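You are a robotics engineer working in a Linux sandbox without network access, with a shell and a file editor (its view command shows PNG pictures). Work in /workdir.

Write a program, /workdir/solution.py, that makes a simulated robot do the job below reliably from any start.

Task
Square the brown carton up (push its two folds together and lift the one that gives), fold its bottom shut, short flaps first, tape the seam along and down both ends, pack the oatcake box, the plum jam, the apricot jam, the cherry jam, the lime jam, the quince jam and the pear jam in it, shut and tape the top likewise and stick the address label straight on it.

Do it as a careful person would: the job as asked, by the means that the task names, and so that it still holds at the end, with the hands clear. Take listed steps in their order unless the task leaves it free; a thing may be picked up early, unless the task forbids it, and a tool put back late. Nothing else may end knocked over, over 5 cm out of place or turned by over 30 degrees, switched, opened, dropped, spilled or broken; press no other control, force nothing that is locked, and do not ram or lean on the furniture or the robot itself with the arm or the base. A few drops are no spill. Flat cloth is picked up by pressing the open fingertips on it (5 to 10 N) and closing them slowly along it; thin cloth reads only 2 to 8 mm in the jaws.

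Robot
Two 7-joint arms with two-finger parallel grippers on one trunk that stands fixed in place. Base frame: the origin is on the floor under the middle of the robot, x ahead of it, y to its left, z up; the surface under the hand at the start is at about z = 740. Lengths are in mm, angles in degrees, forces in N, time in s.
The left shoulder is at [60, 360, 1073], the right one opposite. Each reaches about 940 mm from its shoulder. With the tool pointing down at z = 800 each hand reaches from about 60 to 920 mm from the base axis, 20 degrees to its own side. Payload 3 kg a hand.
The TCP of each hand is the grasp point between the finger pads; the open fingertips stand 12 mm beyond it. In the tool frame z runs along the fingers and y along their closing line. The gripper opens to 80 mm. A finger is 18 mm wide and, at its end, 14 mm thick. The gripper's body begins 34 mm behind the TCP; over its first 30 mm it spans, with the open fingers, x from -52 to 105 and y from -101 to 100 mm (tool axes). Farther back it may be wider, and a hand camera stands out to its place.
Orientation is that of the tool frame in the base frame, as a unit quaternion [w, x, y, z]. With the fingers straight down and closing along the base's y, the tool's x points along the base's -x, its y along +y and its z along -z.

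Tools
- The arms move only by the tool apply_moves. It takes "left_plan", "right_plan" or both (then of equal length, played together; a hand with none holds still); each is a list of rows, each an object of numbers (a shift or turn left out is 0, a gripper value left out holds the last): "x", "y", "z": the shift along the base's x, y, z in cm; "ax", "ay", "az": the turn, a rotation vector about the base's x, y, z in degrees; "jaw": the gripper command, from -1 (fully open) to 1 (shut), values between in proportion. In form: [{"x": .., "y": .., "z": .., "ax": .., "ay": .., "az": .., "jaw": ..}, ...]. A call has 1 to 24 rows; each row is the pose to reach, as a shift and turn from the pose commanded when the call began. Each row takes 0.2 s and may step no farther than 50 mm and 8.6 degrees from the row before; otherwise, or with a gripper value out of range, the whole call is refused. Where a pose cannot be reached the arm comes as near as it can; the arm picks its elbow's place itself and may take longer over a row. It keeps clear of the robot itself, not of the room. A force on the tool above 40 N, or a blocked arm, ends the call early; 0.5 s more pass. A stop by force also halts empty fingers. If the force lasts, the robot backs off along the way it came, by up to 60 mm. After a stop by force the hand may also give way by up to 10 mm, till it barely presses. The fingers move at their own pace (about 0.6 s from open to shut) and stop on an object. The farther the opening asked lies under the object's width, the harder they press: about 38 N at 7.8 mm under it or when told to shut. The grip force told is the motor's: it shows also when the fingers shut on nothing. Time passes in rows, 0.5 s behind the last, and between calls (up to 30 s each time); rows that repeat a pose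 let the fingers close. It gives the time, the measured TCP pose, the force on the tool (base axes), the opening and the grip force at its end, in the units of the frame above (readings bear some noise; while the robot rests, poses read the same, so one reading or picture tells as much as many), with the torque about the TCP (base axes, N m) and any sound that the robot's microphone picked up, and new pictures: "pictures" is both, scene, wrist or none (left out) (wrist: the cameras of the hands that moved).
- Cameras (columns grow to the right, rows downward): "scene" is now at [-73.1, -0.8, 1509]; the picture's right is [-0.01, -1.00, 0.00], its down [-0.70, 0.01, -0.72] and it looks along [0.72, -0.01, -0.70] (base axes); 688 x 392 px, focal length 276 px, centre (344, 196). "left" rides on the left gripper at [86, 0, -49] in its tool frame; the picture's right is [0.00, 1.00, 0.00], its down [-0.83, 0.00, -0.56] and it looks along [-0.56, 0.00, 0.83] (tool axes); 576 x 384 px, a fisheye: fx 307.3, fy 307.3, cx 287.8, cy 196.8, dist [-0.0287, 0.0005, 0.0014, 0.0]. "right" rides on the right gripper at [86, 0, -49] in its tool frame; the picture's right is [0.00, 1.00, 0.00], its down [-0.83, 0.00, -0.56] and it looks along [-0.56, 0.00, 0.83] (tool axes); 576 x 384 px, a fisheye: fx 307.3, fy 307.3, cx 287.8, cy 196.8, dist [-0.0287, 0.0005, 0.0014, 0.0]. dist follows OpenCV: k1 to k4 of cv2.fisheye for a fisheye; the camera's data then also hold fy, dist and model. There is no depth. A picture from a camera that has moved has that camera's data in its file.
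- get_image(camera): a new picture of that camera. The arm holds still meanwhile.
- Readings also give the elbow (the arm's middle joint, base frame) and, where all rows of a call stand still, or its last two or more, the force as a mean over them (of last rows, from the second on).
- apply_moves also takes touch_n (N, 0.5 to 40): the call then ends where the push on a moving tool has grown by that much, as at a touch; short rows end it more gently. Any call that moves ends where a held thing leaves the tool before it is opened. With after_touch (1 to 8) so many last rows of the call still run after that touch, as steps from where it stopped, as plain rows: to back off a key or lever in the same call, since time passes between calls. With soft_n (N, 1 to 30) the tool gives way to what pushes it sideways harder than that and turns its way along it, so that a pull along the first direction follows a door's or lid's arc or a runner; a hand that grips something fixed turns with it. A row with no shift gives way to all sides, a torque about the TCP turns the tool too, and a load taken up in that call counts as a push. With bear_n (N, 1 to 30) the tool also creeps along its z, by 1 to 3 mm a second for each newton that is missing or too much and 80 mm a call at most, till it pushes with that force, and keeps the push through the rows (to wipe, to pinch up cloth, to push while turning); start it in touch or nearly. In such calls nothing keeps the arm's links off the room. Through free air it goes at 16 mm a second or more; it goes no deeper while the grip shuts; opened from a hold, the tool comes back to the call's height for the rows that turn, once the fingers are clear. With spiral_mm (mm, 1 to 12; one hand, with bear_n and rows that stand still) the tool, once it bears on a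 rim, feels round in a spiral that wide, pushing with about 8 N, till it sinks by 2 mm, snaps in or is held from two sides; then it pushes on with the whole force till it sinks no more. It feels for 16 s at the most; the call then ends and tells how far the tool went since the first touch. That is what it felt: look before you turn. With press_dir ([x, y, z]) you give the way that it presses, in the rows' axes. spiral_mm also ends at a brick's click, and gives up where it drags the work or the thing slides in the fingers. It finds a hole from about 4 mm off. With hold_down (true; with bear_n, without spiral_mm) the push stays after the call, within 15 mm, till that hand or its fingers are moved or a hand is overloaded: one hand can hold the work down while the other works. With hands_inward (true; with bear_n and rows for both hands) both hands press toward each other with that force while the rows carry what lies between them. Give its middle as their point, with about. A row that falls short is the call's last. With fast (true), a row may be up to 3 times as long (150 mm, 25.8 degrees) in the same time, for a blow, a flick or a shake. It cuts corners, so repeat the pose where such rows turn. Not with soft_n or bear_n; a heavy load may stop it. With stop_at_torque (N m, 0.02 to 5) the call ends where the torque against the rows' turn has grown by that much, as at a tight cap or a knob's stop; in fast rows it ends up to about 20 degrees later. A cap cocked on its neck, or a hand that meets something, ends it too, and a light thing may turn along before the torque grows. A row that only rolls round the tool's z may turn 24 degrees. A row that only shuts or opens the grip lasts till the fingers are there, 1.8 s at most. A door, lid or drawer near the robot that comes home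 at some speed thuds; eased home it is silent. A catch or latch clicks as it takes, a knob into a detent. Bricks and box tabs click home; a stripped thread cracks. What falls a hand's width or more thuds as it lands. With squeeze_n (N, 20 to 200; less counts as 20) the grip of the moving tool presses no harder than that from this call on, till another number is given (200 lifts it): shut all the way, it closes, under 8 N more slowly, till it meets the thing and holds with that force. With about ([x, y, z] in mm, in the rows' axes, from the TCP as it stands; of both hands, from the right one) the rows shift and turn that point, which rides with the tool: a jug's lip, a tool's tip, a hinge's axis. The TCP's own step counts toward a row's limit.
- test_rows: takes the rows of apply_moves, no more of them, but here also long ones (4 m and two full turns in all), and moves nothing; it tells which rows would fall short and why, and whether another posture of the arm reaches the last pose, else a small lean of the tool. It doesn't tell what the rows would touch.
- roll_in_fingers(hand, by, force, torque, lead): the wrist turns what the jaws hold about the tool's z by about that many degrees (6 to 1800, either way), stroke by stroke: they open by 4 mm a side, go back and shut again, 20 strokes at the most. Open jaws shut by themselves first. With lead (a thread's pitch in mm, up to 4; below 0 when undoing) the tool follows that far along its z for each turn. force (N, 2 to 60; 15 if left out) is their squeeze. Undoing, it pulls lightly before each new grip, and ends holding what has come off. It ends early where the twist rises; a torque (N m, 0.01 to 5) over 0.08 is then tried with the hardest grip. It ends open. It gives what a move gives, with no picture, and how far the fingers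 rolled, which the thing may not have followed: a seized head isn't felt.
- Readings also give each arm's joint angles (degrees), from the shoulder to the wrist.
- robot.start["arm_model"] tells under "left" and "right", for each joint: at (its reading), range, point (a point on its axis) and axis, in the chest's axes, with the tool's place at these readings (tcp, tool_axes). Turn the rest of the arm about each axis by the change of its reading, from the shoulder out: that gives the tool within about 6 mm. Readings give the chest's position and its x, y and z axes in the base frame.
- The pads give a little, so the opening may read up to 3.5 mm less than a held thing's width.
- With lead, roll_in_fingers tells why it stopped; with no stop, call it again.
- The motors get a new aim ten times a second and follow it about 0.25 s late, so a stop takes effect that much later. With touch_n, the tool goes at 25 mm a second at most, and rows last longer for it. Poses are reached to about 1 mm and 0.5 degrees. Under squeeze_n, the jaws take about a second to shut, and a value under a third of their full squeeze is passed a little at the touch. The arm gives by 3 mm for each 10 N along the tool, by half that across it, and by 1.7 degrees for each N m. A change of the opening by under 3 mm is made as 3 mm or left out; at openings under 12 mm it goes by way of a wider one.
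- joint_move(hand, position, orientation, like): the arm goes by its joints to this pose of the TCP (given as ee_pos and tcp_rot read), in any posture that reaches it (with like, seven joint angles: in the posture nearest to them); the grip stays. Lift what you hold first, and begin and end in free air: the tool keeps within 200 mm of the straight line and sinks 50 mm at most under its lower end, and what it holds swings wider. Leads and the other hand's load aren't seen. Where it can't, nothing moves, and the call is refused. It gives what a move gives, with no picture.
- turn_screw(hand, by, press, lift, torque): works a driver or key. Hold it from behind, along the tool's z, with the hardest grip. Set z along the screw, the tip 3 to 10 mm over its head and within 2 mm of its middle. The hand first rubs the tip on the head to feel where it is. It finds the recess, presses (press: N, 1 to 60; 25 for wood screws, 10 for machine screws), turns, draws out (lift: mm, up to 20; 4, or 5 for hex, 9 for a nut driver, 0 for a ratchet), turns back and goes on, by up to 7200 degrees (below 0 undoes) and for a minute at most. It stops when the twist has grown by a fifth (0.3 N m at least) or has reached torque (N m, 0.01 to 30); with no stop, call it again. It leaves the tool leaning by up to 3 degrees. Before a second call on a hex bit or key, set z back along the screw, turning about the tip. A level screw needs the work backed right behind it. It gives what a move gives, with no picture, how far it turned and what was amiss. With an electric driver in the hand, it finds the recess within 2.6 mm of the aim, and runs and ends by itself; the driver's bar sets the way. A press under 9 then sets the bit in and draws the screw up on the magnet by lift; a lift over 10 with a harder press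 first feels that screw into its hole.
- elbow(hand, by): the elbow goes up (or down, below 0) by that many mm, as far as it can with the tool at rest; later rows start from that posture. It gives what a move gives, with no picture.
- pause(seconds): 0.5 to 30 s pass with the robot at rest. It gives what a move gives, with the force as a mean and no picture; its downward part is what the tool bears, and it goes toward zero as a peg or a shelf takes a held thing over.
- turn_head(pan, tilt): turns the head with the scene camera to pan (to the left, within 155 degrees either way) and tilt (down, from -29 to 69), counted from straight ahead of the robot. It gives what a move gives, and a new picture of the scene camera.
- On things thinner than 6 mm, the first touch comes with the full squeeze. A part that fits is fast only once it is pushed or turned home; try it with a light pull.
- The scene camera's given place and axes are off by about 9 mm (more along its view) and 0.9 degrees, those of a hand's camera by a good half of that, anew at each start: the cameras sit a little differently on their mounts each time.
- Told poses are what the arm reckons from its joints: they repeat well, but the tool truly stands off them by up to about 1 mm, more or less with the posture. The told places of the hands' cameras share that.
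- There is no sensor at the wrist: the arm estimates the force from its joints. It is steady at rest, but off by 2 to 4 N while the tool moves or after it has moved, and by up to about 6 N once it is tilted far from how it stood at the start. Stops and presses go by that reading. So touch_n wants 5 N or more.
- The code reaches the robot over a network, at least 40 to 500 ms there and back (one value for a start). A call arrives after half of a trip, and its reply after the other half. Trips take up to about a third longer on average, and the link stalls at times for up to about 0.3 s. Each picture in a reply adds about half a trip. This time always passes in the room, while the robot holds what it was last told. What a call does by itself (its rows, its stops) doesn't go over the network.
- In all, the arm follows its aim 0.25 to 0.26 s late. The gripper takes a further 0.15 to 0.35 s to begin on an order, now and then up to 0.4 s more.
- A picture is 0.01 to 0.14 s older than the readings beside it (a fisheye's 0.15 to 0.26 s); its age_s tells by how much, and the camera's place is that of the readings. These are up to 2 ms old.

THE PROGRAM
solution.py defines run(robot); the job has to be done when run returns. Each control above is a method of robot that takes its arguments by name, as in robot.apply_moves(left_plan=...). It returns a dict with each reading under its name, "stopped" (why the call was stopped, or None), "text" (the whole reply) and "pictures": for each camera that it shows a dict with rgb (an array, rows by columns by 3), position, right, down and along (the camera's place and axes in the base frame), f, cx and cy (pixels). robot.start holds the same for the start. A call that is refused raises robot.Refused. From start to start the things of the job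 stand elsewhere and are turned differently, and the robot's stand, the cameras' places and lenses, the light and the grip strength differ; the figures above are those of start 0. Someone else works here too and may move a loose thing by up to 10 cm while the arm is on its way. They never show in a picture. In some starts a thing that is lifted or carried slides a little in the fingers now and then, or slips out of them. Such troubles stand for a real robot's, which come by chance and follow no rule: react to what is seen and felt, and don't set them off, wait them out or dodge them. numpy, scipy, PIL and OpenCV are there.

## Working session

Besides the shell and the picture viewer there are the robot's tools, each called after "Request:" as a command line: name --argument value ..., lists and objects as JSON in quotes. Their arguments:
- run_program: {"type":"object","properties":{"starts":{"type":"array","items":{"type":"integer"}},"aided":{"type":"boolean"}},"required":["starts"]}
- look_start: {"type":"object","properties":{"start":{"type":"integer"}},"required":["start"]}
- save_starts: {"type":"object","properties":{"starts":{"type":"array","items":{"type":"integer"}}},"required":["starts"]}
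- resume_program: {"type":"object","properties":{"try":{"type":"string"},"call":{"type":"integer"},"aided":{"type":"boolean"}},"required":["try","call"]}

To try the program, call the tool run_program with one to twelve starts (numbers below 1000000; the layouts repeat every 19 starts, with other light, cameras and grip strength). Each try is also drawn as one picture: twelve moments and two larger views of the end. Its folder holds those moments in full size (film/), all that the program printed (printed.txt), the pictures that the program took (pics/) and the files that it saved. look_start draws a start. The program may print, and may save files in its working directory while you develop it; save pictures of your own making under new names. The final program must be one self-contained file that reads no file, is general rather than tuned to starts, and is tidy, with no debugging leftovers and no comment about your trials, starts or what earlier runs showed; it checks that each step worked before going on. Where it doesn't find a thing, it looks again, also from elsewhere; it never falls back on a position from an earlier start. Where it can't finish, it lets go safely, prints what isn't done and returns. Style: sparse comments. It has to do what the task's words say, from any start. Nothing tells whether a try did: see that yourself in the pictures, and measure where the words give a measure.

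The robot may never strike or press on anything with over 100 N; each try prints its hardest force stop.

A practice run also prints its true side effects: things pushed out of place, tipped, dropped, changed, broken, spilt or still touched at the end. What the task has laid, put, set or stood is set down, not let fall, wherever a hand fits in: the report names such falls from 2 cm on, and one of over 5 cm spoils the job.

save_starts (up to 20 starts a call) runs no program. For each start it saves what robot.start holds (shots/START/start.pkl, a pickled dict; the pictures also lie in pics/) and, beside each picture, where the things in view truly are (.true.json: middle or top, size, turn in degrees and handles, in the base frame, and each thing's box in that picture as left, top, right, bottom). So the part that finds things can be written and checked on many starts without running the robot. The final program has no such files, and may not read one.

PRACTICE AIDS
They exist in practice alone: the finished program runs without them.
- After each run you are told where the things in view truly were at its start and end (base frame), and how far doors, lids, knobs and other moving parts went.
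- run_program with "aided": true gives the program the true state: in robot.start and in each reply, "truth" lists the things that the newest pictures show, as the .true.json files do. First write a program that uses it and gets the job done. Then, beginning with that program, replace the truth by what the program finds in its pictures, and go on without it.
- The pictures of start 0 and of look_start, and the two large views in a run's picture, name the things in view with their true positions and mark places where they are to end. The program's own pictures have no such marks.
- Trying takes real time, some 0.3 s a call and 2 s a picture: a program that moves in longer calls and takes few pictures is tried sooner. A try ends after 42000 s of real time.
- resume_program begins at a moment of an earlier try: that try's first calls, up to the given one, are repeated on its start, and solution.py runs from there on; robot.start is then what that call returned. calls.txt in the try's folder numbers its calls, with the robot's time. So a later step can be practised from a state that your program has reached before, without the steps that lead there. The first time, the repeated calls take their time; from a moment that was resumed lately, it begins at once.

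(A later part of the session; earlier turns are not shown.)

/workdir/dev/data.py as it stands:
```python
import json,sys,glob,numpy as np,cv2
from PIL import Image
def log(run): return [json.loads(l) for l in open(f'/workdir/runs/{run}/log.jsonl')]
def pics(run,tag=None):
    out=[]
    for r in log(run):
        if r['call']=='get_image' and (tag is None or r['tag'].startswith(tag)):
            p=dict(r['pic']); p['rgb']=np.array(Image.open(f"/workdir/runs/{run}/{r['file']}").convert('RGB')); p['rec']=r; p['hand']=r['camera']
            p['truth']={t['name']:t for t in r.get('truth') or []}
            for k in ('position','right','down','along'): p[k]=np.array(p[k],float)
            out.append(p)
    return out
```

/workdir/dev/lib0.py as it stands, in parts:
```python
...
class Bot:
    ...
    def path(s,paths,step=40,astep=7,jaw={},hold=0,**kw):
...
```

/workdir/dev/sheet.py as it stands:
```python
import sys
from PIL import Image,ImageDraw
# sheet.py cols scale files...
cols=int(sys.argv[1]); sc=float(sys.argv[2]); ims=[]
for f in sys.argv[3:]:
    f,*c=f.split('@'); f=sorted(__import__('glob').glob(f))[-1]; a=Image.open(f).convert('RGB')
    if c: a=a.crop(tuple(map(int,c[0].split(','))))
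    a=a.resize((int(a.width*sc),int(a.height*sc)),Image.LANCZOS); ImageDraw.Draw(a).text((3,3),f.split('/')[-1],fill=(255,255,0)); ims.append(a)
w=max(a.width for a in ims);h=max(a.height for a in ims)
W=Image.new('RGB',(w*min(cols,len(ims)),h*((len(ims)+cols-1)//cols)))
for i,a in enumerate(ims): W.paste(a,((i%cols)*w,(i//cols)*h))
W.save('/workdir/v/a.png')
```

View /workdir/start0/pics/000_scene.png

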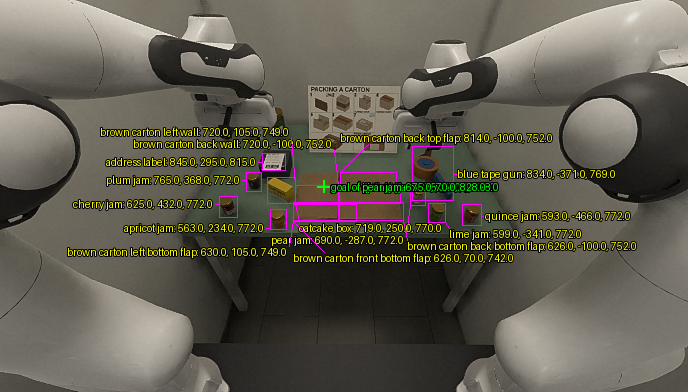

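```bash
cd /workdir; python3 - <<'E'
import sys; sys.path.insert(0,'dev')
from data import *
L=log('065_start0')
seen={}
for r in L:
    for t in r.get('truth') or []: seen[t['name']]=t
for n,t in seen.items(): print({k:v for k,v in t.items() if k not in('box','boxes')})
print(L[0].keys())
E
python3 dev/sheet.py 2 1 'runs/065_start0/p002*' 'runs/065_start0/p003*' 'runs/065_start0/p008*' 'runs/065_start0/p009*' ; ls runs/065_start0 runs/059_start0 runs/059_start0/film; cat runs/059_start0/printed.txt | head -60
```

```text
{'name': 'oatcake box', 'centre': [719.0, 250.0, 770.0], 'size': [100.0, 40.0, 60.0], 'yaw': 57.0, 'tilt': 0, 'foot_top_z': [740.0, 800.0]}
{'name': 'brown carton inside', 'top': [675.0, 70.0, 828.0], 'size': [228.0, 158.0], 'yaw': -90.0}
{'name': 'plum jam', 'centre': [765.0, 368.0, 772.0], 'size': [50.0, 50.0, 64.0], 'yaw': 77.0, 'tilt': 0, 'foot_top_z': [740.0, 804.0]}
{'name': 'apricot jam', 'centre': [563.0, 234.0, 772.0], 'size': [50.0, 50.0, 64.0], 'yaw': 22.0, 'tilt': 0, 'foot_top_z': [740.0, 804.0]}
{'name': 'cherry jam', 'centre': [625.0, 432.0, 772.0], 'size': [50.0, 50.0, 64.0], 'yaw': -41.0, 'tilt': 0, 'foot_top_z': [740.0, 804.0]}
{'name': 'lime jam', 'centre': [599.0, -341.0, 772.0], 'size': [50.0, 50.0, 64.0], 'yaw': 100.0, 'tilt': 0, 'foot_top_z': [740.0, 804.0]}
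{'name': 'quince jam', 'centre': [593.0, -466.0, 772.0], 'size': [50.0, 50.0, 64.0], 'yaw': -20.0, 'tilt': 0, 'foot_top_z': [740.0, 804.0]}
{'name': 'pear jam', 'centre': [690.0, -287.0, 772.0], 'size': [50.0, 50.0, 64.0], 'yaw': -75.0, 'tilt': 0, 'foot_top_z': [740.0, 804.0]}
{'name': 'address label', 'centre': [845.0, 295.0, 815.0], 'size': [76.0, 114.0, 0.0], 'yaw': -90.0, 'tilt': 0, 'foot_top_z': [814.0, 816.0]}
{'name': 'brown carton back bottom flap', 'centre': [626.0, -100.0, 752.0], 'handles': [[591.0, -139.0, 752.0]], 'moves': 'turns', 'axis': [0.0, -1.0, 0.0], 'pivot': [669.0, -100.0, 752.0], 'now': 0.0, 'shut_open': [90.0, 0.0]}
{'name': 'brown carton left bottom flap', 'centre': [630.0, 105.0, 749.0], 'handles': [[595.0, 78.0, 750.0]], 'moves': 'turns', 'axis': [0.0, -1.0, 0.03], 'pivot': [673.0, 105.0, 749.0], 'now': 0.0, 'shut_open': [90.0, 0.0]}
{'name': 'brown carton front bottom flap', 'centre': [626.0, 70.0, 742.0], 'handles': [[591.0, 109.0, 742.0]], 'moves': 'turns', 'axis': [0.0, 1.0, 0.0], 'pivot': [669.0, 70.0, 742.0], 'now': 0.0, 'shut_open': [90.0, 0.0]}
{'name': 'brown carton left wall', 'centre': [720.0, 105.0, 749.0], 'moves': 'turns', 'axis': [-1.0, 0.0, 0.0], 'pivot': [720.0, 20.0, 750.0], 'now': 2.0, 'shut_open': [90.0, 0.0]}
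{'name': 'brown carton back wall', 'centre': [720.0, -100.0, 752.0], 'moves': 'turns', 'axis': [-1.0, 0.0, 0.0], 'pivot': [720.0, -220.0, 750.0], 'now': 178.0, 'shut_open': [90.0, 0.0]}
{'name': 'blue tape gun', 'centre': [834.0, -371.0, 769.0], 'size': [307.0, 125.0, 58.0], 'yaw': 10.0, 'tilt': 0, 'foot_top_z': [740.0, 798.0], 'handles': [[745.0, -404.0, 769.0]]}
{'name': 'label feeder', 'centre': [871.0, 295.0, 777.0], 'size': [120.0, 118.0, 75.0], 'yaw': -90.0, 'tilt': 0, 'foot_top_z': [740.0, 815.0]}
{'name': 'brown carton left top flap', 'centre': [810.0, 105.0, 749.0], 'handles': [[845.0, 105.0, 749.0]], 'moves': 'turns', 'axis': [0.0, 1.0, -0.03], 'pivot': [767.0, 105.0, 749.0], 'now': 0.0, 'shut_open': [90.0, 0.0]}
{'name': 'brown carton', 'centre': [720.0, 70.0, 742.0], 'size': [240.0, 101.0, 4.0], 'yaw': -90.0, 'tilt': 0, 'foot_top_z': [740.0, 743.0]}
{'name': 'brown carton right bottom flap', 'centre': [630.0, -135.0, 745.0], 'handles': [[595.0, -107.0, 744.0]], 'moves': 'turns', 'axis': [0.0, 1.0, -0.03], 'pivot': [673.0, -135.0, 745.0], 'now': -0.0, 'shut_open': [90.0, 0.0]}
{'name': 'brown carton right wall', 'centre': [720.0, -135.0, 745.0], 'moves': 'turns', 'axis': [-1.0, 0.0, 0.0], 'pivot': [720.0, -50.0, 743.0], 'now': 2.0, 'shut_open': [90.0, 0.0]}
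{'name': 'brown carton right top flap', 'centre': [810.0, -135.0, 745.0], 'handles': [[845.0, -135.0, 745.0]], 'moves': 'turns', 'axis': [0.0, -1.0, 0.03], 'pivot': [767.0, -135.0, 745.0], 'now': -0.0, 'shut_open': [90.0, 0.0]}
{'name': 'brown carton back top flap', 'centre': [814.0, -100.0, 752.0], 'handles': [[849.0, -100.0, 752.0]], 'moves': 'turns', 'axis': [0.0, 1.0, 0.0], 'pivot': [771.0, -100.0, 752.0], 'now': 0.0, 'shut_open': [90.0, 0.0]}
dict_keys(['stopped', 'time_s', 'left_ee_pos', 'left_tcp_rot', 'left_contact_force', 'left_mean force', 'left_wrist_torque', 'left_gripper_width', 'left_finger_force', 'left_joint angles', 'left_elbow', 'right_ee_pos', 'right_tcp_rot', 'right_contact_force', 'right_mean force', 'right_wrist_torque', 'right_gripper_width', 'right_finger_force', 'right_joint angles', 'right_elbow', "left joints allow a turn about the tool's z of", "right joints allow a turn about the tool's z of", 'chest position', 'chest axes', 'head pan, tilt', 'truth', 'n', 'call', 'tag', 'note'])
runs/059_start0:
calls.txt
film
film.png
pics
printed.txt
solution.py

runs/059_start0/film:
00_637s.png
01_672s.png
02_672s.png
03_708s.png
04_708s.png
05_747s.png
06_747s.png
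07_788s.png
08_788s.png
09_814s.png
10_814s.png
11_833s.png

runs/065_start0:
calls.txt
film
film.png
log.jsonl
p002_left.png
p003_right.png
p005_left.png
p006_right.png
p008_left.png
p009_right.png
p011_left.png
p012_right.png
p014_left.png
p015_right.png
p017_left.png
p018_right.png
p020_left.png
p021_right.png
pics
printed.txt
solution.py
[ 69.4  38.1 -22.   81.8 -99.7  50.7 -84.1] [178.9, -132.0, 1274.0]
[  63.7    0.5  -31.   126.6 -132.9   47.8  -45.7] [131.1, -313.0, 1388.0]
down t 809.1 | l [ 600.3  429.1 1166.9] F[ 1.5  1.5 -1.1] w80.0 | r [ 793.8 -396.1  769.1] F[ 0.4 -0.1 -3.1] w22.1
   T: blue tape gun [834, -371, 769] y10 t0
[-11.3  24.2   9.2 101.1  -4.5  54.9 -10.4] [262.9, -387.0, 1327.9]
[{'name': 'address label', 'centre': [845.0, 295.0, 815.0], 'size': [76.0, 114.0, 0.0], 'yaw': -90.0, 'tilt': 0, 'foot_top_z': [814.0, 816.0]}, {'name': 'label feeder', 'centre': [871.0, 295.0, 777.0], 'size': [120.0, 118.0, 75.0], 'yaw': -90.0, 'tilt': 0, 'foot_top_z': [740.0, 815.0]}]
```

View /workdir/v/a.png

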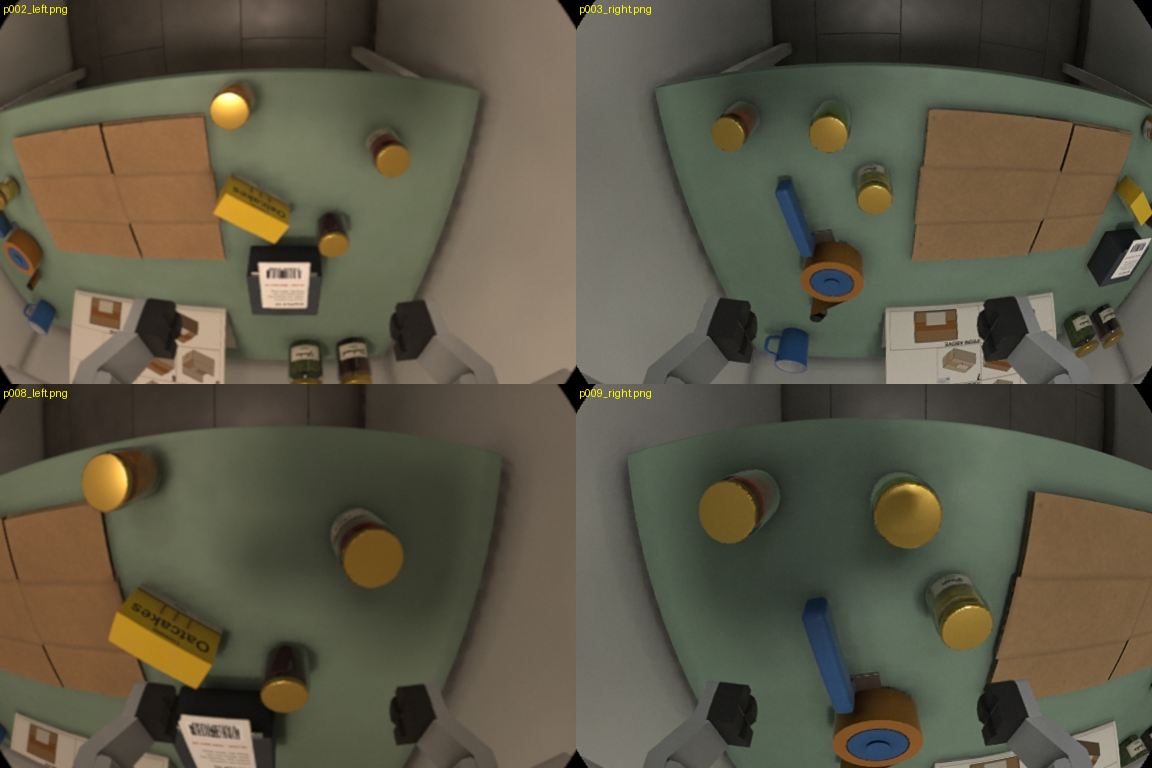

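```bash
cd /workdir; for r in 004 005 006 007 012; do echo "### $r"; sed -n '/^def run/,$p' runs/${r}_start0/solution.py; head -3 runs/${r}_start0/calls.txt | cut -c1-150; cut -c1-200 runs/${r}_start0/printed.txt | head -32; done
```

```text
### 004
def run(robot):
    b=Bot(robot)
    b.go('left',(550,450,1100),DOWN)
    Rg=Rz(14)@DOWN
    b.go('right',(745,-404,900),Rg,jaw=-.5)
    b.go('right',(745,-404,772),Rg,pictures='wrist');b.show()
    b.jaw('right',1);b.show()
    b.go('right',(745,-404,1000),Rg,pictures='wrist',hold=3);b.show(); print(b.last['right_wrist_torque'])
    b.tr('gun')
    b.go('right',(450,-150,1000),Rz(50)@DOWN);b.show();b.tr('gun')
    c=A(450,-150,1000)+Rz(50)@A(190,20,0); print(c)
    for pos,dn in [(c+A(-20,160,0),(0,0,1)),(c+A(-130,90,10),(0,0,1)),(c+A(0,30,160),(0,-1,0))]:
        p,R=campose(pos,c,dn); print(p)
        b.go('left',p+A(0,60,60),R)
        b.go('left',p,R,pictures='wrist')
        b.go('left',p+A(0,60,60),R)
    b.go('left',(550,450,1100),DOWN)
    b.go('right',(350,-100,1150),Rz(90)@DOWN);b.show()
    b.go('right',(350,-100,1200),Ry(-90)@Rz(76)@DOWN);b.show();b.tr('gun')
1 1.6 s apply_moves
2 3.8 s apply_moves
3 5.3 s apply_moves
  note: left joints allow a turn about the tool's z of: [200.0, -130.0]
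  note: right joints allow a turn about the tool's z of: [160.0, -220.0]
  note: right joints allow a turn about the tool's z of: [160.0, -220.0]
 t 5.3 | l [ 549.6  449.9 1099.8] F[1.7 2.2 0.5] w80.0 | r [ 744.7 -404.3  772.3] F[-0.5 -1.  -0.1] w60.2
 t 6.9 | l [ 549.7  449.7 1099.8] F[1.7 2.  0.6] w80.0 | r [ 744.5 -404.3  772. ] F[ 0.9 -2.   0.2] w22.1
  note: right joints allow a turn about the tool's z of: [150.0, -210.0]
 t 9.3 | l [ 549.9  449.8 1099.7] F[ 2.3  1.8 -0.1] w80.0 | r [ 745.2 -404.3 1000.3] F[-0.3 -0.5 -4.6] w22.1
[-0.03, 0.41, -0.01]
   T: blue tape gun [809, -370, 934] y14 t42
  note: right joints allow a turn about the tool's z of: [150.0, -190.0]
 t 12.5 | l [ 549.6  449.8 1099.8] F[1.3 2.8 0.3] w80.0 | r [ 449.4 -150.6 1000. ] F[-0.4 -0.8 -4.9] w22.1
   T: blue tape gun [482, -85, 934] y50 t41
[ 556.8    8.4 1000. ]
[ 547.8   80.3 1043.7]
  note: left joints allow a turn about the tool's z of: [90.0, -230.0]
  note: left joints allow a turn about the tool's z of: [90.0, -230.0]
  note: left joints allow a turn about the tool's z of: [90.0, -230.0]
[ 502.    46.4 1048. ]
  note: left joints allow a turn about the tool's z of: [360.0, -200.0]
  note: left joints allow a turn about the tool's z of: [150.0, -270.0]
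  note: left joints allow a turn about the tool's z of: [360.0, -200.0]
[ 556.8  -20.9 1080.7]
  note: left joints allow a turn about the tool's z of: [180.0, -160.0]
  note: left joints allow a turn about the tool's z of: [110.0, 0.0]
  note: left joints allow a turn about the tool's z of: [180.0, -160.0]
  note: left joints allow a turn about the tool's z of: [220.0, -140.0] / the left forearm leant on something, up to 65 N / stops so far: 1 / stopped in row 8 (left hand): the arm was blocked (forearm
  note: right joints allow a turn about the tool's z of: [230.0, -220.0] / stops so far: 1
 t 36.9 | l [ 553.1  228.7 1122.4] F[ 0.   2.9 -0.7] w80.0 | r [ 349.3  -99.4 1149.9] F[-1.3 -2.  -5.2] w22.1
  note: right joints allow a turn about the tool's z of: [180.0, -40.0] / stops so far: 1
 t 40.3 | l [ 553.3  229.1 1122.2] F[ 1.1  2.2 -0.4] w80.0 | r [ 349.8  -98.7 1199.5] F[-1.6 -1.7 -5. ] w22.1
   T: blue tape gun [416, -27, 1199] y47 t80
### 005
def run(robot):
    b=Bot(robot)
    park(b,L,(719,250),57,(730,480),90,785)
    park(b,L,(563,234),0,(570,350),-90)
    park(b,R_,(690,-287),0,(660,-520),90)
    Rl=Rx(-40)@Rz(-90)@DOWN; Rr=Rz(90)@DOWN
    b.go2((720,215,900),Rl,(720,-240,900),Rr,jaw={L:-.3,R_:-.3})
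    b.go2((720,215,775),Rl,(720,-240,775),Rr); b.show()
    b.go(L,(720,215,745),touch_n=5); b.show()
    b.go(R_,(720,-240,745),touch_n=5); b.show()
    print(b.q(L),b.q(R_)); b.tr()
1 2.5 s apply_moves
2 4.0 s apply_moves
3 7.0 s apply_moves
held t 8.7 | l [718.7 249.9 870.1] F[ 0.1  0.  -2.3] w39.0 | r [ 621.5 -239.1 1051.8] F[-1.  -0.9 -0.9] w80.0
held t 23.6 | l [563.  233.8 874.8] F[ 0.2  1.6 -1.7] w49.3 | r [ 621.2 -239.3 1051.9] F[-1.6 -1.7  0.1] w80.0
held t 37.9 | l [570.1 350.  900. ] F[ 0.5  1.4 -1.2] w80.0 | r [ 690.2 -287.5  875.2] F[-1.  -1.7 -1.9] w48.3
  note: stopped in row 4 (left hand): the force on the tool passed its limit at 176 N (the readings are from after the stop); the commanded pose is now the measured one
 t 49.7 | l [721.2 215.4 797.7] F[ 3.1  2.  -2.2] w51.8 | r [ 720.8 -241.1  795. ] F[ 0.  -0.9 -1.8] w52.2
  note: stopped in row 1 (left hand): the force on the tool changed by as much as was asked; the commanded pose now lies on the row's line, as far along as the tool got
 t 50.8 | l [720.7 215.3 797.5] F[ 1.2  2.  -1.5] w51.8 | r [ 720.8 -240.7  796.8] F[ 0.1 -2.  -0.5] w52.2
  note: stopped in row 2 (right hand): the force on the tool changed by as much as was asked; the commanded pose now lies on the row's line, as far along as the tool got
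 t 53.6 | l [720.9 215.5 797.6] F[ 1.8  1.8 -3.1] w51.8 | r [ 720.4 -239.5  752.7] F[-0.1 -1.6 -0.8] w52.2
[ -21.6   51.1   31.4   97.5   25.5   39.2 -110.9] [ -2.6  49.6  14.2  95.2 -18.1  37.5 -68.4]
   T: kbf=0 ktf=0 kw=178 lbf=0 ltf=0 lw=2
### 006
def run(robot):
    b=Bot(robot)
    b.go(L,(550,330,1100),DOWN)
    b.go(R_,(560,-150,1000),DOWN,jaw=0); 
    c=A(560,-150,1080)
    p,R=campose(c+A(0,330,0),c,(0,0,1)); b.go(L,p,R,pictures='wrist'); b.show()
    b.go(R_,(560,-150,1000),Rz(90)@DOWN); b.pic(L)
    b.go(L,(550,330,1100),DOWN)
    for yaw,tilts in [(0,(0,-25,-45,-70)),(180,(-45,-60,-75)),(90,(-25,-45,-65))]:
        b.go(R_,(720,-80,950),Rz(yaw/2)@DOWN)
        for t in tilts:
            R=Ry(t)@Rz(yaw)@DOWN
            b.go(R_,(720,-80,900),R)
            b.go(R_,(720,-80,755),touch_n=5); d=R.T@A(0,0,-1)
            print(yaw,t,'dir',np.round(d,2).tolist(),'support',round(b.meas(R_)[0][2]-754,1),b.q(R_))
            b.go(R_,(720,-80,900))
        b.go(R_,(720,-80,950),Rz(yaw)@DOWN)
1 1.0 s apply_moves
2 2.5 s apply_moves
3 6.3 s apply_moves
 t 6.3 | l [ 560.1   90.6 1123.3] F[ 1.3  2.  -2.4] w80.0 | r [ 560.2 -150.3 1000. ] F[-1.9 -1.5 -1.2] w40.0
  note: stopped in row 4 (right hand): the force on the tool changed by as much as was asked; the commanded pose now lies on the row's line, as far along as the tool got
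0 0 dir [0.0, 0.0, 1.0] support 11.9 [22.1 53.8  1.1 82.5 -1.2 43.7 23.5]
  note: stopped in row 4 (right hand): the force on the tool changed by as much as was asked; the commanded pose now lies on the row's line, as far along as the tool got
0 -25 dir [0.42, 0.0, 0.91] support 14.3 [ 33.5  49.9 -12.  100.4 -15.    8.3  42.1]
  note: stopped in row 4 (right hand): the force on the tool changed by as much as was asked; the commanded pose now lies on the row's line, as far along as the tool got
0 -45 dir [0.71, 0.0, 0.71] support 31.9 [ 59.2  60.4 -41.7 106.8 -16.8 -15.4  64.7]
  note: stopped in row 3 (right hand): the force on the tool changed by as much as was asked; the commanded pose now lies on the row's line, as far along as the tool got
0 -70 dir [0.94, 0.0, 0.34] support 76.1 [ 80.8  86.2 -63.2 111.3  11.5 -28.9  72. ]
  note: stopped in row 4 (right hand): the force on the tool changed by as much as was asked; the commanded pose now lies on the row's line, as far along as the tool got
180 -45 dir [-0.71, 0.0, 0.71] support 14.6 [  25.8   50.4   -6.    92.5 -109.3   12.5  -50.9]
  note: stopped in row 4 (right hand): the force on the tool changed by as much as was asked; the commanded pose now lies on the row's line, as far along as the tool got
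180 -60 dir [-0.87, 0.0, 0.5] support 21.7 [  28.    48.7   -3.7   97.1 -135.4   29.7  -24.4]
  note: stopped in row 4 (right hand): the force on the tool changed by as much as was asked; the commanded pose now lies on the row's line, as far along as the tool got
180 -75 dir [-0.97, 0.0, 0.26] support 38.4 [  31.7   47.8   -4.   103.5 -143.2   49.3  -14.9]
  note: stopped in row 4 (right hand): the force on the tool changed by as much as was asked; the commanded pose now lies on the row's line, as far along as the tool got
90 -25 dir [0.0, 0.42, 0.91] support 24.2 [ 25.3  48.   -4.4  99.6 -32.5  11.2 -36.5]
  note: stopped in row 4 (right hand): the force on the tool changed by as much as was asked; the commanded pose now lies on the row's line, as far along as the tool got
90 -45 dir [0.0, 0.71, 0.71] support 39.5 [ 60.2  61.6 -49.  102.1 -49.  -15.3   7.7]
  note: stopped in row 3 (right hand): the force on the tool changed by as much as was asked; the commanded pose now lies on the row's line, as far along as the tool got
90 -65 dir [0.0, 0.91, 0.42] support 72.6 [ 81.9  88.6 -70.4 110.9 -11.5 -28.1   6. ]
### 007
def run(robot):
    b=Bot(robot); print('arm_model' in robot.start)
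    Rl=Rz(-90)@DOWN; Rr=Rz(90)@DOWN
    b.go2((720,212,900),Rl,(720,-240,900),Rr,jaw={L:-.3,R_:-.3})
    b.go2((720,212,754),Rl,(720,-240,754),Rr); b.show()
    b.go2((720,199,754),Rl,(720,-229,754),Rr); b.show()
    for k in range(3):
        b.go2((720,199-k-1,754),Rl,(720,-229+k+1,754),Rr); b.show()
    for th in (5,10,20,30,40,50):
        Ay=190-85*(1-cs(th)); C=A(720,Ay-240-170*cs(th),745+170*sn(th))
        b.go2((720,Ay+9-3,754),Rl,C+A(0,-9+3,3),Rr,step=10); b.show(th); b.tr('wall')
    b.by(R_,(0,-100,0),step=10); b.show(); b.tr('wall'); robot.pause(seconds=5); b.tr()
1 2.5 s apply_moves
2 4.0 s apply_moves
3 7.0 s apply_moves
True
 t 52.5 | l [718.8 211.5 753.6] F[ 0.4  1.1 -0.7] w51.8 | r [ 719.6 -239.3  752.9] F[-0.1 -1.3  0. ] w52.2
 t 53.4 | l [719.6 199.2 754.5] F[-0.1  3.4 -1.4] w51.8 | r [ 719.8 -228.6  752.7] F[ 0.  -4.8 -0.6] w52.2
 t 54.3 | l [719.6 199.4 754.5] F[-0.2  5.  -1.3] w51.8 | r [ 719.8 -228.3  752.7] F[-0.1 -5.5 -0.5] w52.2
 t 55.2 | l [719.9 199.4 754.5] F[-0.4  7.8 -0.4] w51.8 | r [ 719.9 -228.3  752.7] F[ 0.  -7.8 -1.1] w52.2
 t 56.0 | l [720.1 199.2 754.6] F[-0.6  9.7 -0.9] w51.8 | r [ 720.2 -228.4  752.7] F[ -0.2 -10.    0. ] w52.2
5 t 57.0 | l [720.1 199.1 754.8] F[0.  9.9 0. ] w51.8 | r [ 719.6 -228.3  760. ] F[-1.  -9.  -1.4] w52.2
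   T: kw=178 lw=2
10 t 58.3 | l [719.9 198.6 754.4] F[ 0.1 10.7 -1.4] w51.8 | r [ 719.5 -228.3  775.3] F[-0.3 -8.9 -1.7] w52.2
   T: kw=178 lw=2
20 t 59.9 | l [720.2 198.2 754.4] F[-0.2 16.3 -0.9] w51.8 | r [ 720.  -226.2  804.4] F[  0.1 -12.   -0.6] w52.2
   T: kw=178 lw=2
  off left [ 0.8 11.4  0.6] 0.8 [  6.2  49.9   8.7  92.9 -12.   38.  -68.3]
30 t 61.4 | l [720.8 196.  754.6] F[-0.6 23.2  0.5] w51.8 | r [ 720.9 -223.9  832.5] F[  0.9 -20.7   0.5] w52.2
   T: kw=178 lw=2
  note: stopped in row 3 (left hand): the force on the tool passed its limit at 42 N (the readings are from after the stop); the commanded pose is now the measured one
40 t 63.1 | l [722.1 189.3 754.1] F[ 1.3  1.5 -2. ] w51.8 | r [ 722.3 -224.4  852.2] F[-0.8 -1.6 -0.5] w52.2
   T: kw=178 lw=2
50 t 64.8 | l [720.7 166.  754.3] F[ 2.3  1.8 -0.6] w51.8 | r [ 720.5 -196.5  878.6] F[-0.3 -1.4  0.5] w52.2
   T: kw=178 lw=2
 t 67.8 | l [720.5 166.2 754.2] F[ 2.2  1.7 -0.6] w51.8 | r [ 720.1 -296.4  878.6] F[-0.2 -0.3 -1.2] w52.2
   T: lw=2
   T: fbf=-0 ftf=0 lbf=0 ltf=0 lw=2
### 012
def run(robot):
    b=Bot(robot); st(b,'start')
    b.by(R_,(0,0,-4))
    b.by(L,(0,30,10)); st(b,'left off'); b.by(L,(-100,120,100)); st(b,'left away')
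    p0=b.meas(R_)[0]-A(0,-170*cs(90),170*sn(90))
    for th in (100,110,120,130,140,150):
        b.go(R_,p0+A(0,-170*cs(th),170*sn(th)-3),step=6); st(b,th)
    for th in (140,130,120,110,100):
        b.go(R_,p0+A(0,-170*cs(th)-6,170*sn(th)+10),step=6); st(b,th)
    b.by(R_,(0,-60,60)); st(b,'rel'); robot.pause(seconds=20); st(b,'later'); b.tr()
1 2.5 s apply_moves
2 4.0 s apply_moves
3 7.0 s apply_moves
start [-172.8  919.3] [-6.  12.8] [91.5] [('l', [78.0, 923.0]), ('r', [-160.0, 743.0]), ('b', [-162.0, 913.0])]
  off left [-1.3 -4.6  1. ] 0.6 [-15.5  57.2  35.   95.7   8.8  29.8 -93.1]
left off [-171.2  915.6] [-3.2 13.8] [90.2] [('l', [84.0, 914.0]), ('r', [-157.0, 743.0]), ('b', [-156.0, 913.0])]
left away [-170.6  915.4] [-2.5 13.9] [90.0] [('r', [-157.0, 743.0]), ('b', [-156.0, 913.0])]
100 [-136.4  912.5] [-1.5 18.8] [101.7] [('r', [-157.0, 743.0]), ('b', [-122.0, 910.0]), ('l', [118.0, 910.0])]
110 [-106.4  904. ] [ 2.2 15.3] [112.2] [('r', [-157.0, 743.0]), ('b', [-92.0, 901.0]), ('l', [148.0, 901.0])]
120 [-83.8 883.2] [-1.8  4. ] [127.0] [('r', [-172.0, 743.0]), ('b', [-70.0, 879.0]), ('l', [170.0, 879.0])]
130 [-59.9 866.5] [-3.2  3.7] [135.0] [('r', [-163.0, 743.0]), ('b', [-43.0, 864.0]), ('l', [197.0, 864.0])]
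140 [-39.4 863.4] [-13.5  36.1] [135.0] [('r', [-140.0, 743.0]), ('b', [-19.0, 864.0]), ('l', [221.0, 864.0])]
  note: stopped in row 2 (right hand): the force on the tool passed its limit at 47 N (the readings are from after the stop); the commanded pose is now the measured one
150 [-37.  864.1] [-1.6  7.1] [135.0] [('r', [-137.0, 743.0]), ('b', [-16.0, 864.0]), ('l', [224.0, 864.0])]
140 [-46.5 864. ] [1. 5.] [135.0] [('r', [-146.0, 743.0]), ('b', [-26.0, 864.0]), ('l', [214.0, 864.0])]
130 [-68.2 883.7] [-1.4  1.2] [125.1] [('r', [-148.0, 743.0]), ('b', [-50.0, 883.0]), ('l', [190.0, 883.0])]
120 [-93.2 900.3] [-1.4  0.7] [114.3] [('r', [-148.0, 743.0]), ('b', [-77.0, 898.0]), ('l', [163.0, 899.0])]
110 [-120.2  912.5] [-1.3  0.9] [103.8] [('r', [-148.0, 743.0]), ('b', [-107.0, 909.0]), ('l', [133.0, 909.0])]
100 [-148.7  920.2] [-1.3  0. ] [93.1] [('r', [-148.0, 743.0]), ('b', [-138.0, 913.0]), ('l', [102.0, 913.0])]
rel [-208.1  980.3] [-2.  0.] [90.4] [('r', [-148.0, 743.0]), ('l', [94.0, 914.0]), ('b', [-146.0, 913.0])]
later [-208.1  980.3] [-2.  0.] [90.4] [('r', [-148.0, 743.0]), ('l', [94.0, 914.0]), ('b', [-146.0, 913.0])]
   T: C [716, -28, 742] y-90 t0 kbf=0.1 ktf=0.1 kw=89.6 lbf=0.0 lw=90.4 rbf=-0.1 rtf=-0.1 rw=90.4
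```

```bash
cd /workdir; for r in 008 009 010 011; do echo "### $r"; sed -n '/^def st(/,$p' runs/${r}_start0/solution.py | head -40; cut -c1-200 runs/${r}_start0/printed.txt | head -24; done; sed -n '/^def run/,$p' runs/037_start0/solution.py; cat runs/037_start0/printed.txt | cut -c1-200 | head
```

```text
### 008
def st(b,tag):
    b.pic('scene'); w=[round(t['now'] if t['now']<90 else 180-t['now'],1) for t in b.truth if 'wall' in t['name']]
    c=[t['centre'] for t in b.truth if 'left wall' in t['name']]
    print(tag,b.meas(L)[0][1:],b.force(L)[1:],b.meas(R_)[0][1:],b.force(R_)[1:],w[:1],c)
def run(robot):
    b=Bot(robot)
    for tl,tr in [(0,0),(10,10),(10,-10)]:
        print('tilts',tl,tr)
        Rl=Rx(-tl)@Rz(-90)@DOWN; Rr=Rx(tr)@Rz(90)@DOWN
        ol=Rl@A(-9,0,12); orr=Rr@A(-9,0,12)
        def go(yl,zl,yr,zr,**k): b.go2(A(705,yl,zl)-ol,Rl,A(705,yr,zr)-orr,Rr,**k)
        go(200,800,-230,800,jaw={L:.3,R_:.3})
        go(200,744,-230,744); go(190,742+(tl>0)*0,-220,744+(tr<0)*2)
        for k in (4,8,12,14):
            go(190-k,742,-220+k,744+(tr<0)*2,step=2); st(b,k)
        for z in (3,6,10,20):
            go(190-14,742,-220+14,744+z,step=2); st(b,('z',z))
        go(190-14,742,-220+14,744,step=4)
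        for z in (3,10,20):
            go(190-14,742+z,-220+14,744,step=2); st(b,('zl',z))
        go(190-14,742,-220+14,744,step=4)
        go(200,744,-230,744);st(b,'end'); go(200,800,-230,800)
tilts 0 0
4 [198.6 754.3] [10.8  1.1] [-228.9  757.5] [-9.7 -0.1] [2.0] [[720.0, 105.0, 749.0]]
8 [198.5 754.3] [18.   1.6] [-228.8  757.5] [-16.8  -0.3] [2.0] [[720.0, 105.0, 749.0]]
  off right [  0.8 -12.1   1.5] 0.8 [ -1.5  47.3  13.9  98.7 -18.6  36.3 -66.7]
12 [198.4 754.4] [24.9  2.6] [-229.1  757.5] [-23.1   1.2] [2.0] [[721.0, 105.0, 749.0]]
  note: stopped in row 8 (right hand): the force on the tool passed its limit at 40 N (the readings are from after the stop); the commanded pose is now the measured one
14 [203.3 754.6] [4.2 2. ] [-224.3  757.7] [-4. -2.] [2.0] [[722.0, 110.0, 749.0]]
  off left [ 2.6 13.8  0.3] 0.5 [  5.7  48.1   9.   96.6 -12.1  36.4 -68.4]
  off right [  1.9 -13.7  -1. ] 0.7 [ -1.7  47.5  14.1  98.3 -18.4  36.7 -66.8]
('z', 3) [198.8 754.3] [28.2  4.4] [-228.7  758. ] [-26.3  -0.8] [2.0] [[723.0, 105.0, 749.0]]
  note: stopped in row 6 (left hand): the force on the tool passed its limit at 40 N (the readings are from after the stop); the commanded pose is now the measured one
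('z', 6) [198.8 754.7] [4.5 1.5] [-228.6  759.2] [-3.1 -0.6] [2.0] [[722.0, 105.0, 749.0]]
  off left [ 2.3 13.6  0.6] 0.9 [  5.9  48.1   8.9  96.5 -12.3  36.7 -68. ]
  off right [  1.6 -13.4  -0.4] 0.9 [ -1.7  46.5  14.2  98.6 -18.4  37.5 -66.6]
('z', 10) [198.6 754.6] [27.7  5.1] [-228.4  765.6] [-26.2  -0.4] [3.9] [[722.0, 105.0, 751.0]]
  note: stopped in row 6 (left hand): the force on the tool passed its limit at 40 N (the readings are from after the stop); the commanded pose is now the measured one
('z', 20) [197.2 754.5] [1.9 1. ] [-226.7  771.8] [-1.6 -1. ] [2.0] [[722.0, 103.0, 749.0]]
  off left [2.1 8.9 4.5] 0.2 [  5.6  47.8   9.5  96.5 -12.   36.8 -68.1]
  off right [ 2.2 -7.   6.5] 0.5 [ -1.7  47.2  14.6  98.3 -18.   36.8 -66.5]
('zl', 3) [193.  759.7] [30.1 16.1] [-218.3  761.5] [-20.1  22.7] [2.0] [[722.0, 100.0, 753.0]]
('zl', 10) [192.2 761.5] [26.5  6.4] [-217.6  760.6] [-18.2  19.6] [2.0] [[721.0, 99.0, 754.0]]
('zl', 20) [191.1 768.1] [23.6 -0.5] [-218.   760.7] [-18.4  19.7] [2.0] [[720.0, 98.0, 759.0]]
  note: stopped in row 1 (right hand): the force on the tool passed its limit at 51 N (the readings are from after the stop); the commanded pose is now the measured one
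end [192.6 756.2] [ 2.9 -0.3] [-219.3  760.8] [1.2 2.2] [2.0] [[720.0, 96.0, 754.0]]
### 009
def st(b,tag):
    b.pic('scene'); w=[round(t['now'] if 'back' not in t['name'] else 180-t['now'],1) for t in b.truth if 'wall' in t['name']]
    c=[(t['name'][13],t['pivot']) for t in b.truth if 'wall' in t['name']]
    print(tag,b.meas(L)[0][1:],b.force(L)[1:],b.meas(R_)[0][1:],b.force(R_)[1:],w[:1],c[:1])
def run(robot):
    b=Bot(robot)
    def go(yl,zl,tl,yr,zr,tr,**k):
        Rl=Rx(-tl)@Rz(-90)@DOWN; Rr=Rx(tr)@Rz(90)@DOWN
        ol=Rl@A(-9,0,12); orr=Rr@A(-9,0,12)
        b.go2(A(715,yl,zl)-ol,Rl,A(715,yr,zr)-orr,Rr,**k)
    go(200,800,10,-230,800,10,jaw={L:-.2,R_:-.2})
    go(200,745,10,-230,745,10); go(191,744,10,-221,744,10)
    go(176,744,10,-206,744,10,step=4); st(b,0)
    for th,p in ((5,14),(8,14),(12,12),(16,9),(22,7),(30,6),(40,5),(50,4),(60,4),(70,4),(80,4),(85,4)):
        Ay=190-110*(1-cs(th)); Cy=Ay-240-170*cs(th); Cz=744+170*sn(th)
        tl=float(np.interp(th,[50,80],[10,33]))
        go(Ay+3*sn(th)-p,741+18*sn(tl),tl,Cy-4*sn(th)+p,Cz-6-4*sn(th),float(np.interp(th,[10,40],[10,0])),step=4); st(b,th)
    b.pic(R_)
    b.by(R_,(0,-60,0),step=10); st(b,'rel')
    b.by(R_,(0,-60,0),step=10); st(b,'rel'); robot.pause(seconds=10); b.tr()
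0 [200.3 754.6] [26.6  0.4] [-229.9  755.7] [-26.4   1.2] [2.0] [('l', [722.0, 21.0, 750.0])]
5 [200.3 754.6] [26.6  0.4] [-229.8  762.9] [-25.3  -1.2] [2.0] [('l', [722.0, 21.0, 753.0])]
8 [200.3 754.6] [26.7  0.8] [-229.7  772.8] [-24.8  -2.1] [2.1] [('l', [722.0, 21.0, 757.0])]
12 [198.9 754.4] [23.6  0. ] [-230.1  784.8] [-22.5  -2.2] [2.1] [('l', [722.0, 20.0, 762.0])]
16 [198.2 754.6] [19.6 -0.4] [-230.1  795.7] [-18.3  -0.6] [2.2] [('l', [722.0, 20.0, 767.0])]
22 [196.6 754.3] [18.9  0.2] [-228.9  813.3] [-17.5   1. ] [2.2] [('l', [722.0, 19.0, 774.0])]
30 [193.1 754.4] [23.3  0.9] [-228.   835.6] [-20.7   2. ] [2.3] [('l', [722.0, 18.0, 783.0])]
40 [174.2 753.9] [6.7 0.7] [-214.9  858.7] [-7.4  1.9] [42.3] [('l', [720.0, 37.0, 858.0])]
50 [161.9 753.9] [ 5.3 -1.7] [-206.9  878.6] [-4.8 -0.4] [52.1] [('l', [720.0, 45.0, 878.0])]
60 [145.4 755. ] [ 4.  -1.7] [-198.4  895.2] [-4.4 -1.1] [63.4] [('l', [720.0, 54.0, 898.0])]
70 [129.4 755.2] [ 3.3 -0.8] [-188.8  907.6] [-2.8 -1.4] [73.5] [('l', [720.0, 64.0, 911.0])]
80 [112.2 755.8] [ 2.  -3.5] [-179.4  914.6] [-3.1 -1.9] [83.8] [('l', [719.0, 74.0, 920.0])]
85 [103.6 756.3] [ 3.5 -1.6] [-174.   916.3] [-4.3 -1.1] [87.8] [('l', [720.0, 79.0, 914.0])]
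rel [102.5 755.5] [ 0.  -1.4] [-233.7  917.2] [-1.  -1.3] [62.3] [('l', [720.0, 18.0, 899.0])]
rel [102.5 755.4] [-0.4 -2. ] [-293.9  916.9] [-0.2 -0.7] [25.4] [('l', [720.0, -66.0, 817.0])]
   T: C [720, -32, 742] y-90 t0 fbf=0.9 kw=154.6 lbf=0.0 ltf=0.0 lw=25.4 rw=25.4
### 010
def st(b,tag):
    b.pic('scene'); w=[round(t['now'] if 'back' not in t['name'] else 180-t['now'],1) for t in b.truth if 'wall' in t['name']]
    c=[(t['name'][13],t['pivot']) for t in b.truth if 'wall' in t['name']]
    print(tag,b.meas(R_)[0][1:],b.force(R_)[1:],w[:1],c)
def run(robot):
    b=Bot(robot)
    By=-152
    def go(y,z,t,px=-9,**k):
        R=Rx(t)@Rz(90)@DOWN; b.go(R_,A(715,y,z)-R@A(px,0,12),R,**k)
    go(By-7,906,35,step=3,astep=4); st(b,'tilt')
    go(By-5,915,35,step=3); st(b,'up')
    go(By-4,916,35,0,step=3); st(b,'face')
    go(By-3,912,30,0,step=3); st(b,'press')
    b.by(L,(0,30,30)); b.by(L,(-50,100,250)); st(b,'left away')
    for th in (100,110,120,130,140):
        go(By-170*cs(th)-3,744+170*sn(th)-2,float(np.interp(th,[90,140],[30,15])),0,step=6); st(b,th)
    for th in (130,120,110,100):
        go(By-170*cs(th)-3-8,744+170*sn(th)+8,20,0,step=6); st(b,th)
    b.by(R_,(0,-60,60)); st(b,'rel'); robot.pause(seconds=20); st(b,'later'); b.tr()
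tilt [-173.4  911.2] [-0.5 -1.5] [71.5] [('r', [721.0, -148.0, 803.0]), ('l', [721.0, 73.0, 913.0])]
up [-171.4  919.6] [-1.3 -1.9] [69.3] [('r', [721.0, -145.0, 811.0]), ('l', [721.0, 72.0, 913.0])]
face [-164.1  926.9] [-5.2 -0.8] [69.1] [('r', [721.0, -142.0, 820.0]), ('l', [721.0, 79.0, 913.0]), ('b', [721.0, -148.0, 990.0])]
press [-162.2  924.7] [-4.4 -1.3] [74.8] [('r', [721.0, -149.0, 816.0]), ('l', [721.0, 87.0, 913.0])]
left away [-160.4  922.8] [-1.  -1.3] [24.9] [('b', [712.0, -208.0, 815.0]), ('r', [713.0, -54.0, 743.0])]
100 [-131.2  920.1] [-1.2 -2. ] [24.9] [('b', [712.0, -208.0, 815.0]), ('r', [713.0, -54.0, 743.0])]
110 [-102.   912.8] [-1.  -1.3] [24.9] [('b', [712.0, -208.0, 815.0]), ('r', [713.0, -54.0, 743.0])]
120 [-73.8 901.1] [ 0. -1.] [24.9] [('b', [712.0, -208.0, 815.0]), ('r', [713.0, -54.0, 743.0])]
130 [-49.1 883.8] [-0.4 -1.5] [24.9] [('b', [712.0, -208.0, 815.0]), ('r', [713.0, -54.0, 743.0])]
140 [-28.  863.3] [-2.  -1.1] [24.9] [('b', [712.0, -208.0, 815.0]), ('r', [713.0, -54.0, 743.0]), ('l', [714.0, 32.0, 815.0])]
130 [-57.7 894.1] [-0.4 -0.8] [24.9] [('b', [712.0, -208.0, 815.0]), ('r', [713.0, -54.0, 743.0])]
120 [-82.1 911.2] [ 0.  -2.2] [24.9] [('b', [712.0, -208.0, 815.0]), ('r', [713.0, -54.0, 743.0])]
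110 [-108.8  923.2] [ 1.  -1.1] [24.9] [('b', [712.0, -208.0, 815.0]), ('r', [713.0, -54.0, 743.0])]
100 [-137.5  930.8] [ 1.1 -1.5] [24.9] [('b', [712.0, -208.0, 815.0]), ('r', [713.0, -54.0, 743.0])]
rel [-198.1  991.3] [ 0.3 -1.7] [24.9] [('b', [712.0, -208.0, 815.0]), ('r', [713.0, -54.0, 743.0])]
later [-198.1  991.3] [ 0.3 -1.7] [24.9] [('b', [712.0, -208.0, 815.0]), ('r', [713.0, -54.0, 743.0])]
   T: C [714, 66, 742] y-90 t0 kbf=0.1 ktf=0.1 kw=155.1 rbf=-0.1 rtf=-0.1 rw=24.9
### 011
def st(b,tag):
    b.pic('scene'); w=[round(t['now'] if 'back' not in t['name'] else 180-t['now'],1) for t in b.truth if 'wall' in t['name']]
    c=[(t['name'][13],t['pivot'][1:]) for t in b.truth if 'wall' in t['name']]
    print(tag,b.meas(R_)[0][1:],b.force(R_)[1:],w[:1],c)
def run(robot):
    b=Bot(robot)
    def lp(y,t): R=Rx(-t)@Rz(-90)@DOWN; return A(715,y,741+18*sn(t))-R@A(-9,0,12),R
    def rp(y,z,t,s): R=Rx(t)@Rz(90)@DOWN; return A(715,y,z)-R@A(-9.5,0,12-s),R
    for th,t,s in ((50,-8,8),(60,-16,10),(70,-24,12),(80,-32,14),(88,-40,16)):
        Ay=190-110*(1-cs(th)); By=Ay-240
        b.go2(*lp(Ay+3*sn(th)-2,float(np.interp(th,[50,80],[10,33]))),*rp(By-170*cs(th)-4*sn(th)+2,744+170*sn(th)-1,t,s),step=5,astep=4); st(b,th)
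    for s in (20,24,28,32):
        b.go(R_,*rp(By-170*cs(th)-2,913,-40,16)); b.by(R_,(0,0,-(s-16)*.8)); st(b,('s',s))
    b.by(L,(0,30,30)); b.by(L,(-50,150,250)); st(b,'left away')
    p0=b.cmd[R_][0]-A(0,-170*cs(88),170*sn(88)); print(b.q(R_))
    for th in (100,110,120,130,140):
        b.go(R_,p0+A(0,-170*cs(th),170*sn(th)+3),step=6); st(b,th)
    for th in (130,120,110,100):
        b.go(R_,p0+A(0,-170*cs(th)-6,170*sn(th)+14),step=6); st(b,th)
    b.by(R_,(0,-60,60)); st(b,'rel'); robot.pause(seconds=20); st(b,'later'); b.tr()
50 [-208.3  878.5] [-5.1  0.6] [51.5] [('l', [43.0, 877.0]), ('r', [-91.0, 743.0]), ('b', [-197.0, 877.0])]
60 [-199.8  895.8] [-7.6  3.3] [62.2] [('l', [52.0, 896.0]), ('r', [-107.0, 743.0]), ('b', [-188.0, 893.0])]
70 [-190.2  908.1] [-5.6  5.1] [72.1] [('l', [61.0, 910.0]), ('r', [-123.0, 743.0]), ('b', [-179.0, 904.0])]
80 [-179.4  916.4] [-4.6  4.5] [82.8] [('l', [71.0, 921.0]), ('r', [-141.0, 743.0]), ('b', [-168.0, 911.0])]
88 [-173.1  919.5] [-6.5  7.6] [91.2] [('l', [77.0, 923.0]), ('r', [-160.0, 743.0]), ('b', [-162.0, 913.0])]
('s', 20) [-173.   919.4] [-6.1 12.1] [91.5] [('l', [78.0, 923.0]), ('r', [-160.0, 743.0]), ('b', [-162.0, 913.0])]
('s', 24) [-172.1  919.1] [-6.5 18.7] [91.9] [('l', [78.0, 923.0]), ('r', [-160.0, 743.0]), ('b', [-161.0, 913.0])]
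('s', 28) [-171.5  918.3] [-7.  22.8] [92.5] [('l', [80.0, 923.0]), ('r', [-161.0, 743.0])]
('s', 32) [-169.5  917.1] [-5.1 26.8] [94.6] [('l', [83.0, 923.0]), ('r', [-164.0, 743.0])]
  note: stopped in row 2 (right hand): the force on the tool passed its limit at 40 N (the readings are from after the stop); the commanded pose is now the measured one
left away [-169.2  915.4] [-2.6  2.4] [91.1] [('r', [-158.0, 743.0]), ('b', [-155.0, 913.0])]
[ 22.3  44.2   4.3  77.4 -38.1  80.5 -50.3]
  off right [ 1.1  4.3 11.7] 1.2 [ 24.9  47.7   4.8  71.3 -37.4  84.  -49.6]
100 [-134.2  915.5] [-2.1  0.3] [35.7] [('b', [-214.0, 843.0]), ('r', [-76.0, 743.0])]
110 [-110.   896.2] [-2.6  0.3] [35.7] [('b', [-214.0, 843.0]), ('r', [-76.0, 743.0])]
120 [-82.7 883.4] [-2.5  0.7] [35.7] [('b', [-214.0, 843.0]), ('r', [-76.0, 743.0])]
130 [-58.5 865.8] [-2.   1.6] [35.7] [('b', [-214.0, 843.0]), ('r', [-76.0, 743.0])]
140 [-37.7 845.7] [-2.4  0.8] [29.1] [('b', [-216.0, 826.0]), ('r', [-68.0, 743.0]), ('l', [24.0, 827.0])]
130 [-64.4 877.5] [-1.7 -0.2] [29.1] [('b', [-216.0, 826.0]), ('r', [-68.0, 743.0])]
120 [-89.2 894.5] [-1.3 -0.1] [29.1] [('b', [-216.0, 826.0]), ('r', [-68.0, 743.0])]
110 [-115.9  907.1] [-1.4 -0.3] [29.1] [('b', [-216.0, 826.0]), ('r', [-68.0, 743.0])]
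100 [-144.8  914.5] [-0.9  0.6] [29.1] [('b', [-216.0, 826.0]), ('r', [-68.0, 743.0])]
rel [-203.6  974.6] [-2.4  0.6] [29.1] [('b', [-216.0, 826.0]), ('r', [-68.0, 743.0])]
later [-203.6  974.6] [-2.4  0.6] [29.1] [('b', [-216.0, 826.0]), ('r', [-68.0, 743.0])]
def run(robot):
    b=Bot(robot)
    c=A(715,-27,828.5); g=lambda c,a,half:grips(c,a,(0,0),half,t=15,a0=-30)
    b.go2(*g(c,0,140),step=5,jaw={L:-.8,R_:-.8}); H=114.5
    b.go2(*g(c,0,126),step=5)
    b.go2(*g(c,0,H),step=3)
    b.go2(*g(A(c[0],c[1],912),0,H),step=15)
    for a in (30,60,90):
        b.go2(*g(A(c[0]-a*.8,c[1]+a*.2,912),a,H),astep=5)
    c=A(643,-9,875.5)
    b.go2(*g(c+A(0,0,8),90,H),step=10); b.go2(*g(c,90,H),step=3); b.show('down')
    b.go2(*g(c,90,130),step=3); b.go2(*g(c,90,180))
    b.go2(*g(c+A(0,0,200),90,220))
    b.go2(A(650,210,1120),DOWN,A(650,-230,1120),DOWN)
    c=seam(b); print(c); b.show()
    shorts(b,c,923,150)
    c=seam(b); print(c)
    longs(b,c,927,(10,30,60,90))
    takeover(b,c)
down t 158.9 | l [641.  128.2 875.6] F[ 2.7 15.   6. ] w72.0 | r [ 640.4 -147.1  874.7] F[ -1.2 -15.1   5.7] w72.3
Traceback (most recent call last):
  File "solution.py", line 253, in run
    c=seam(b); print(c); b.show()
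  File "solution.py", line 170, in seam
    t=T['inside']; return A(*t['top'][:2])
```

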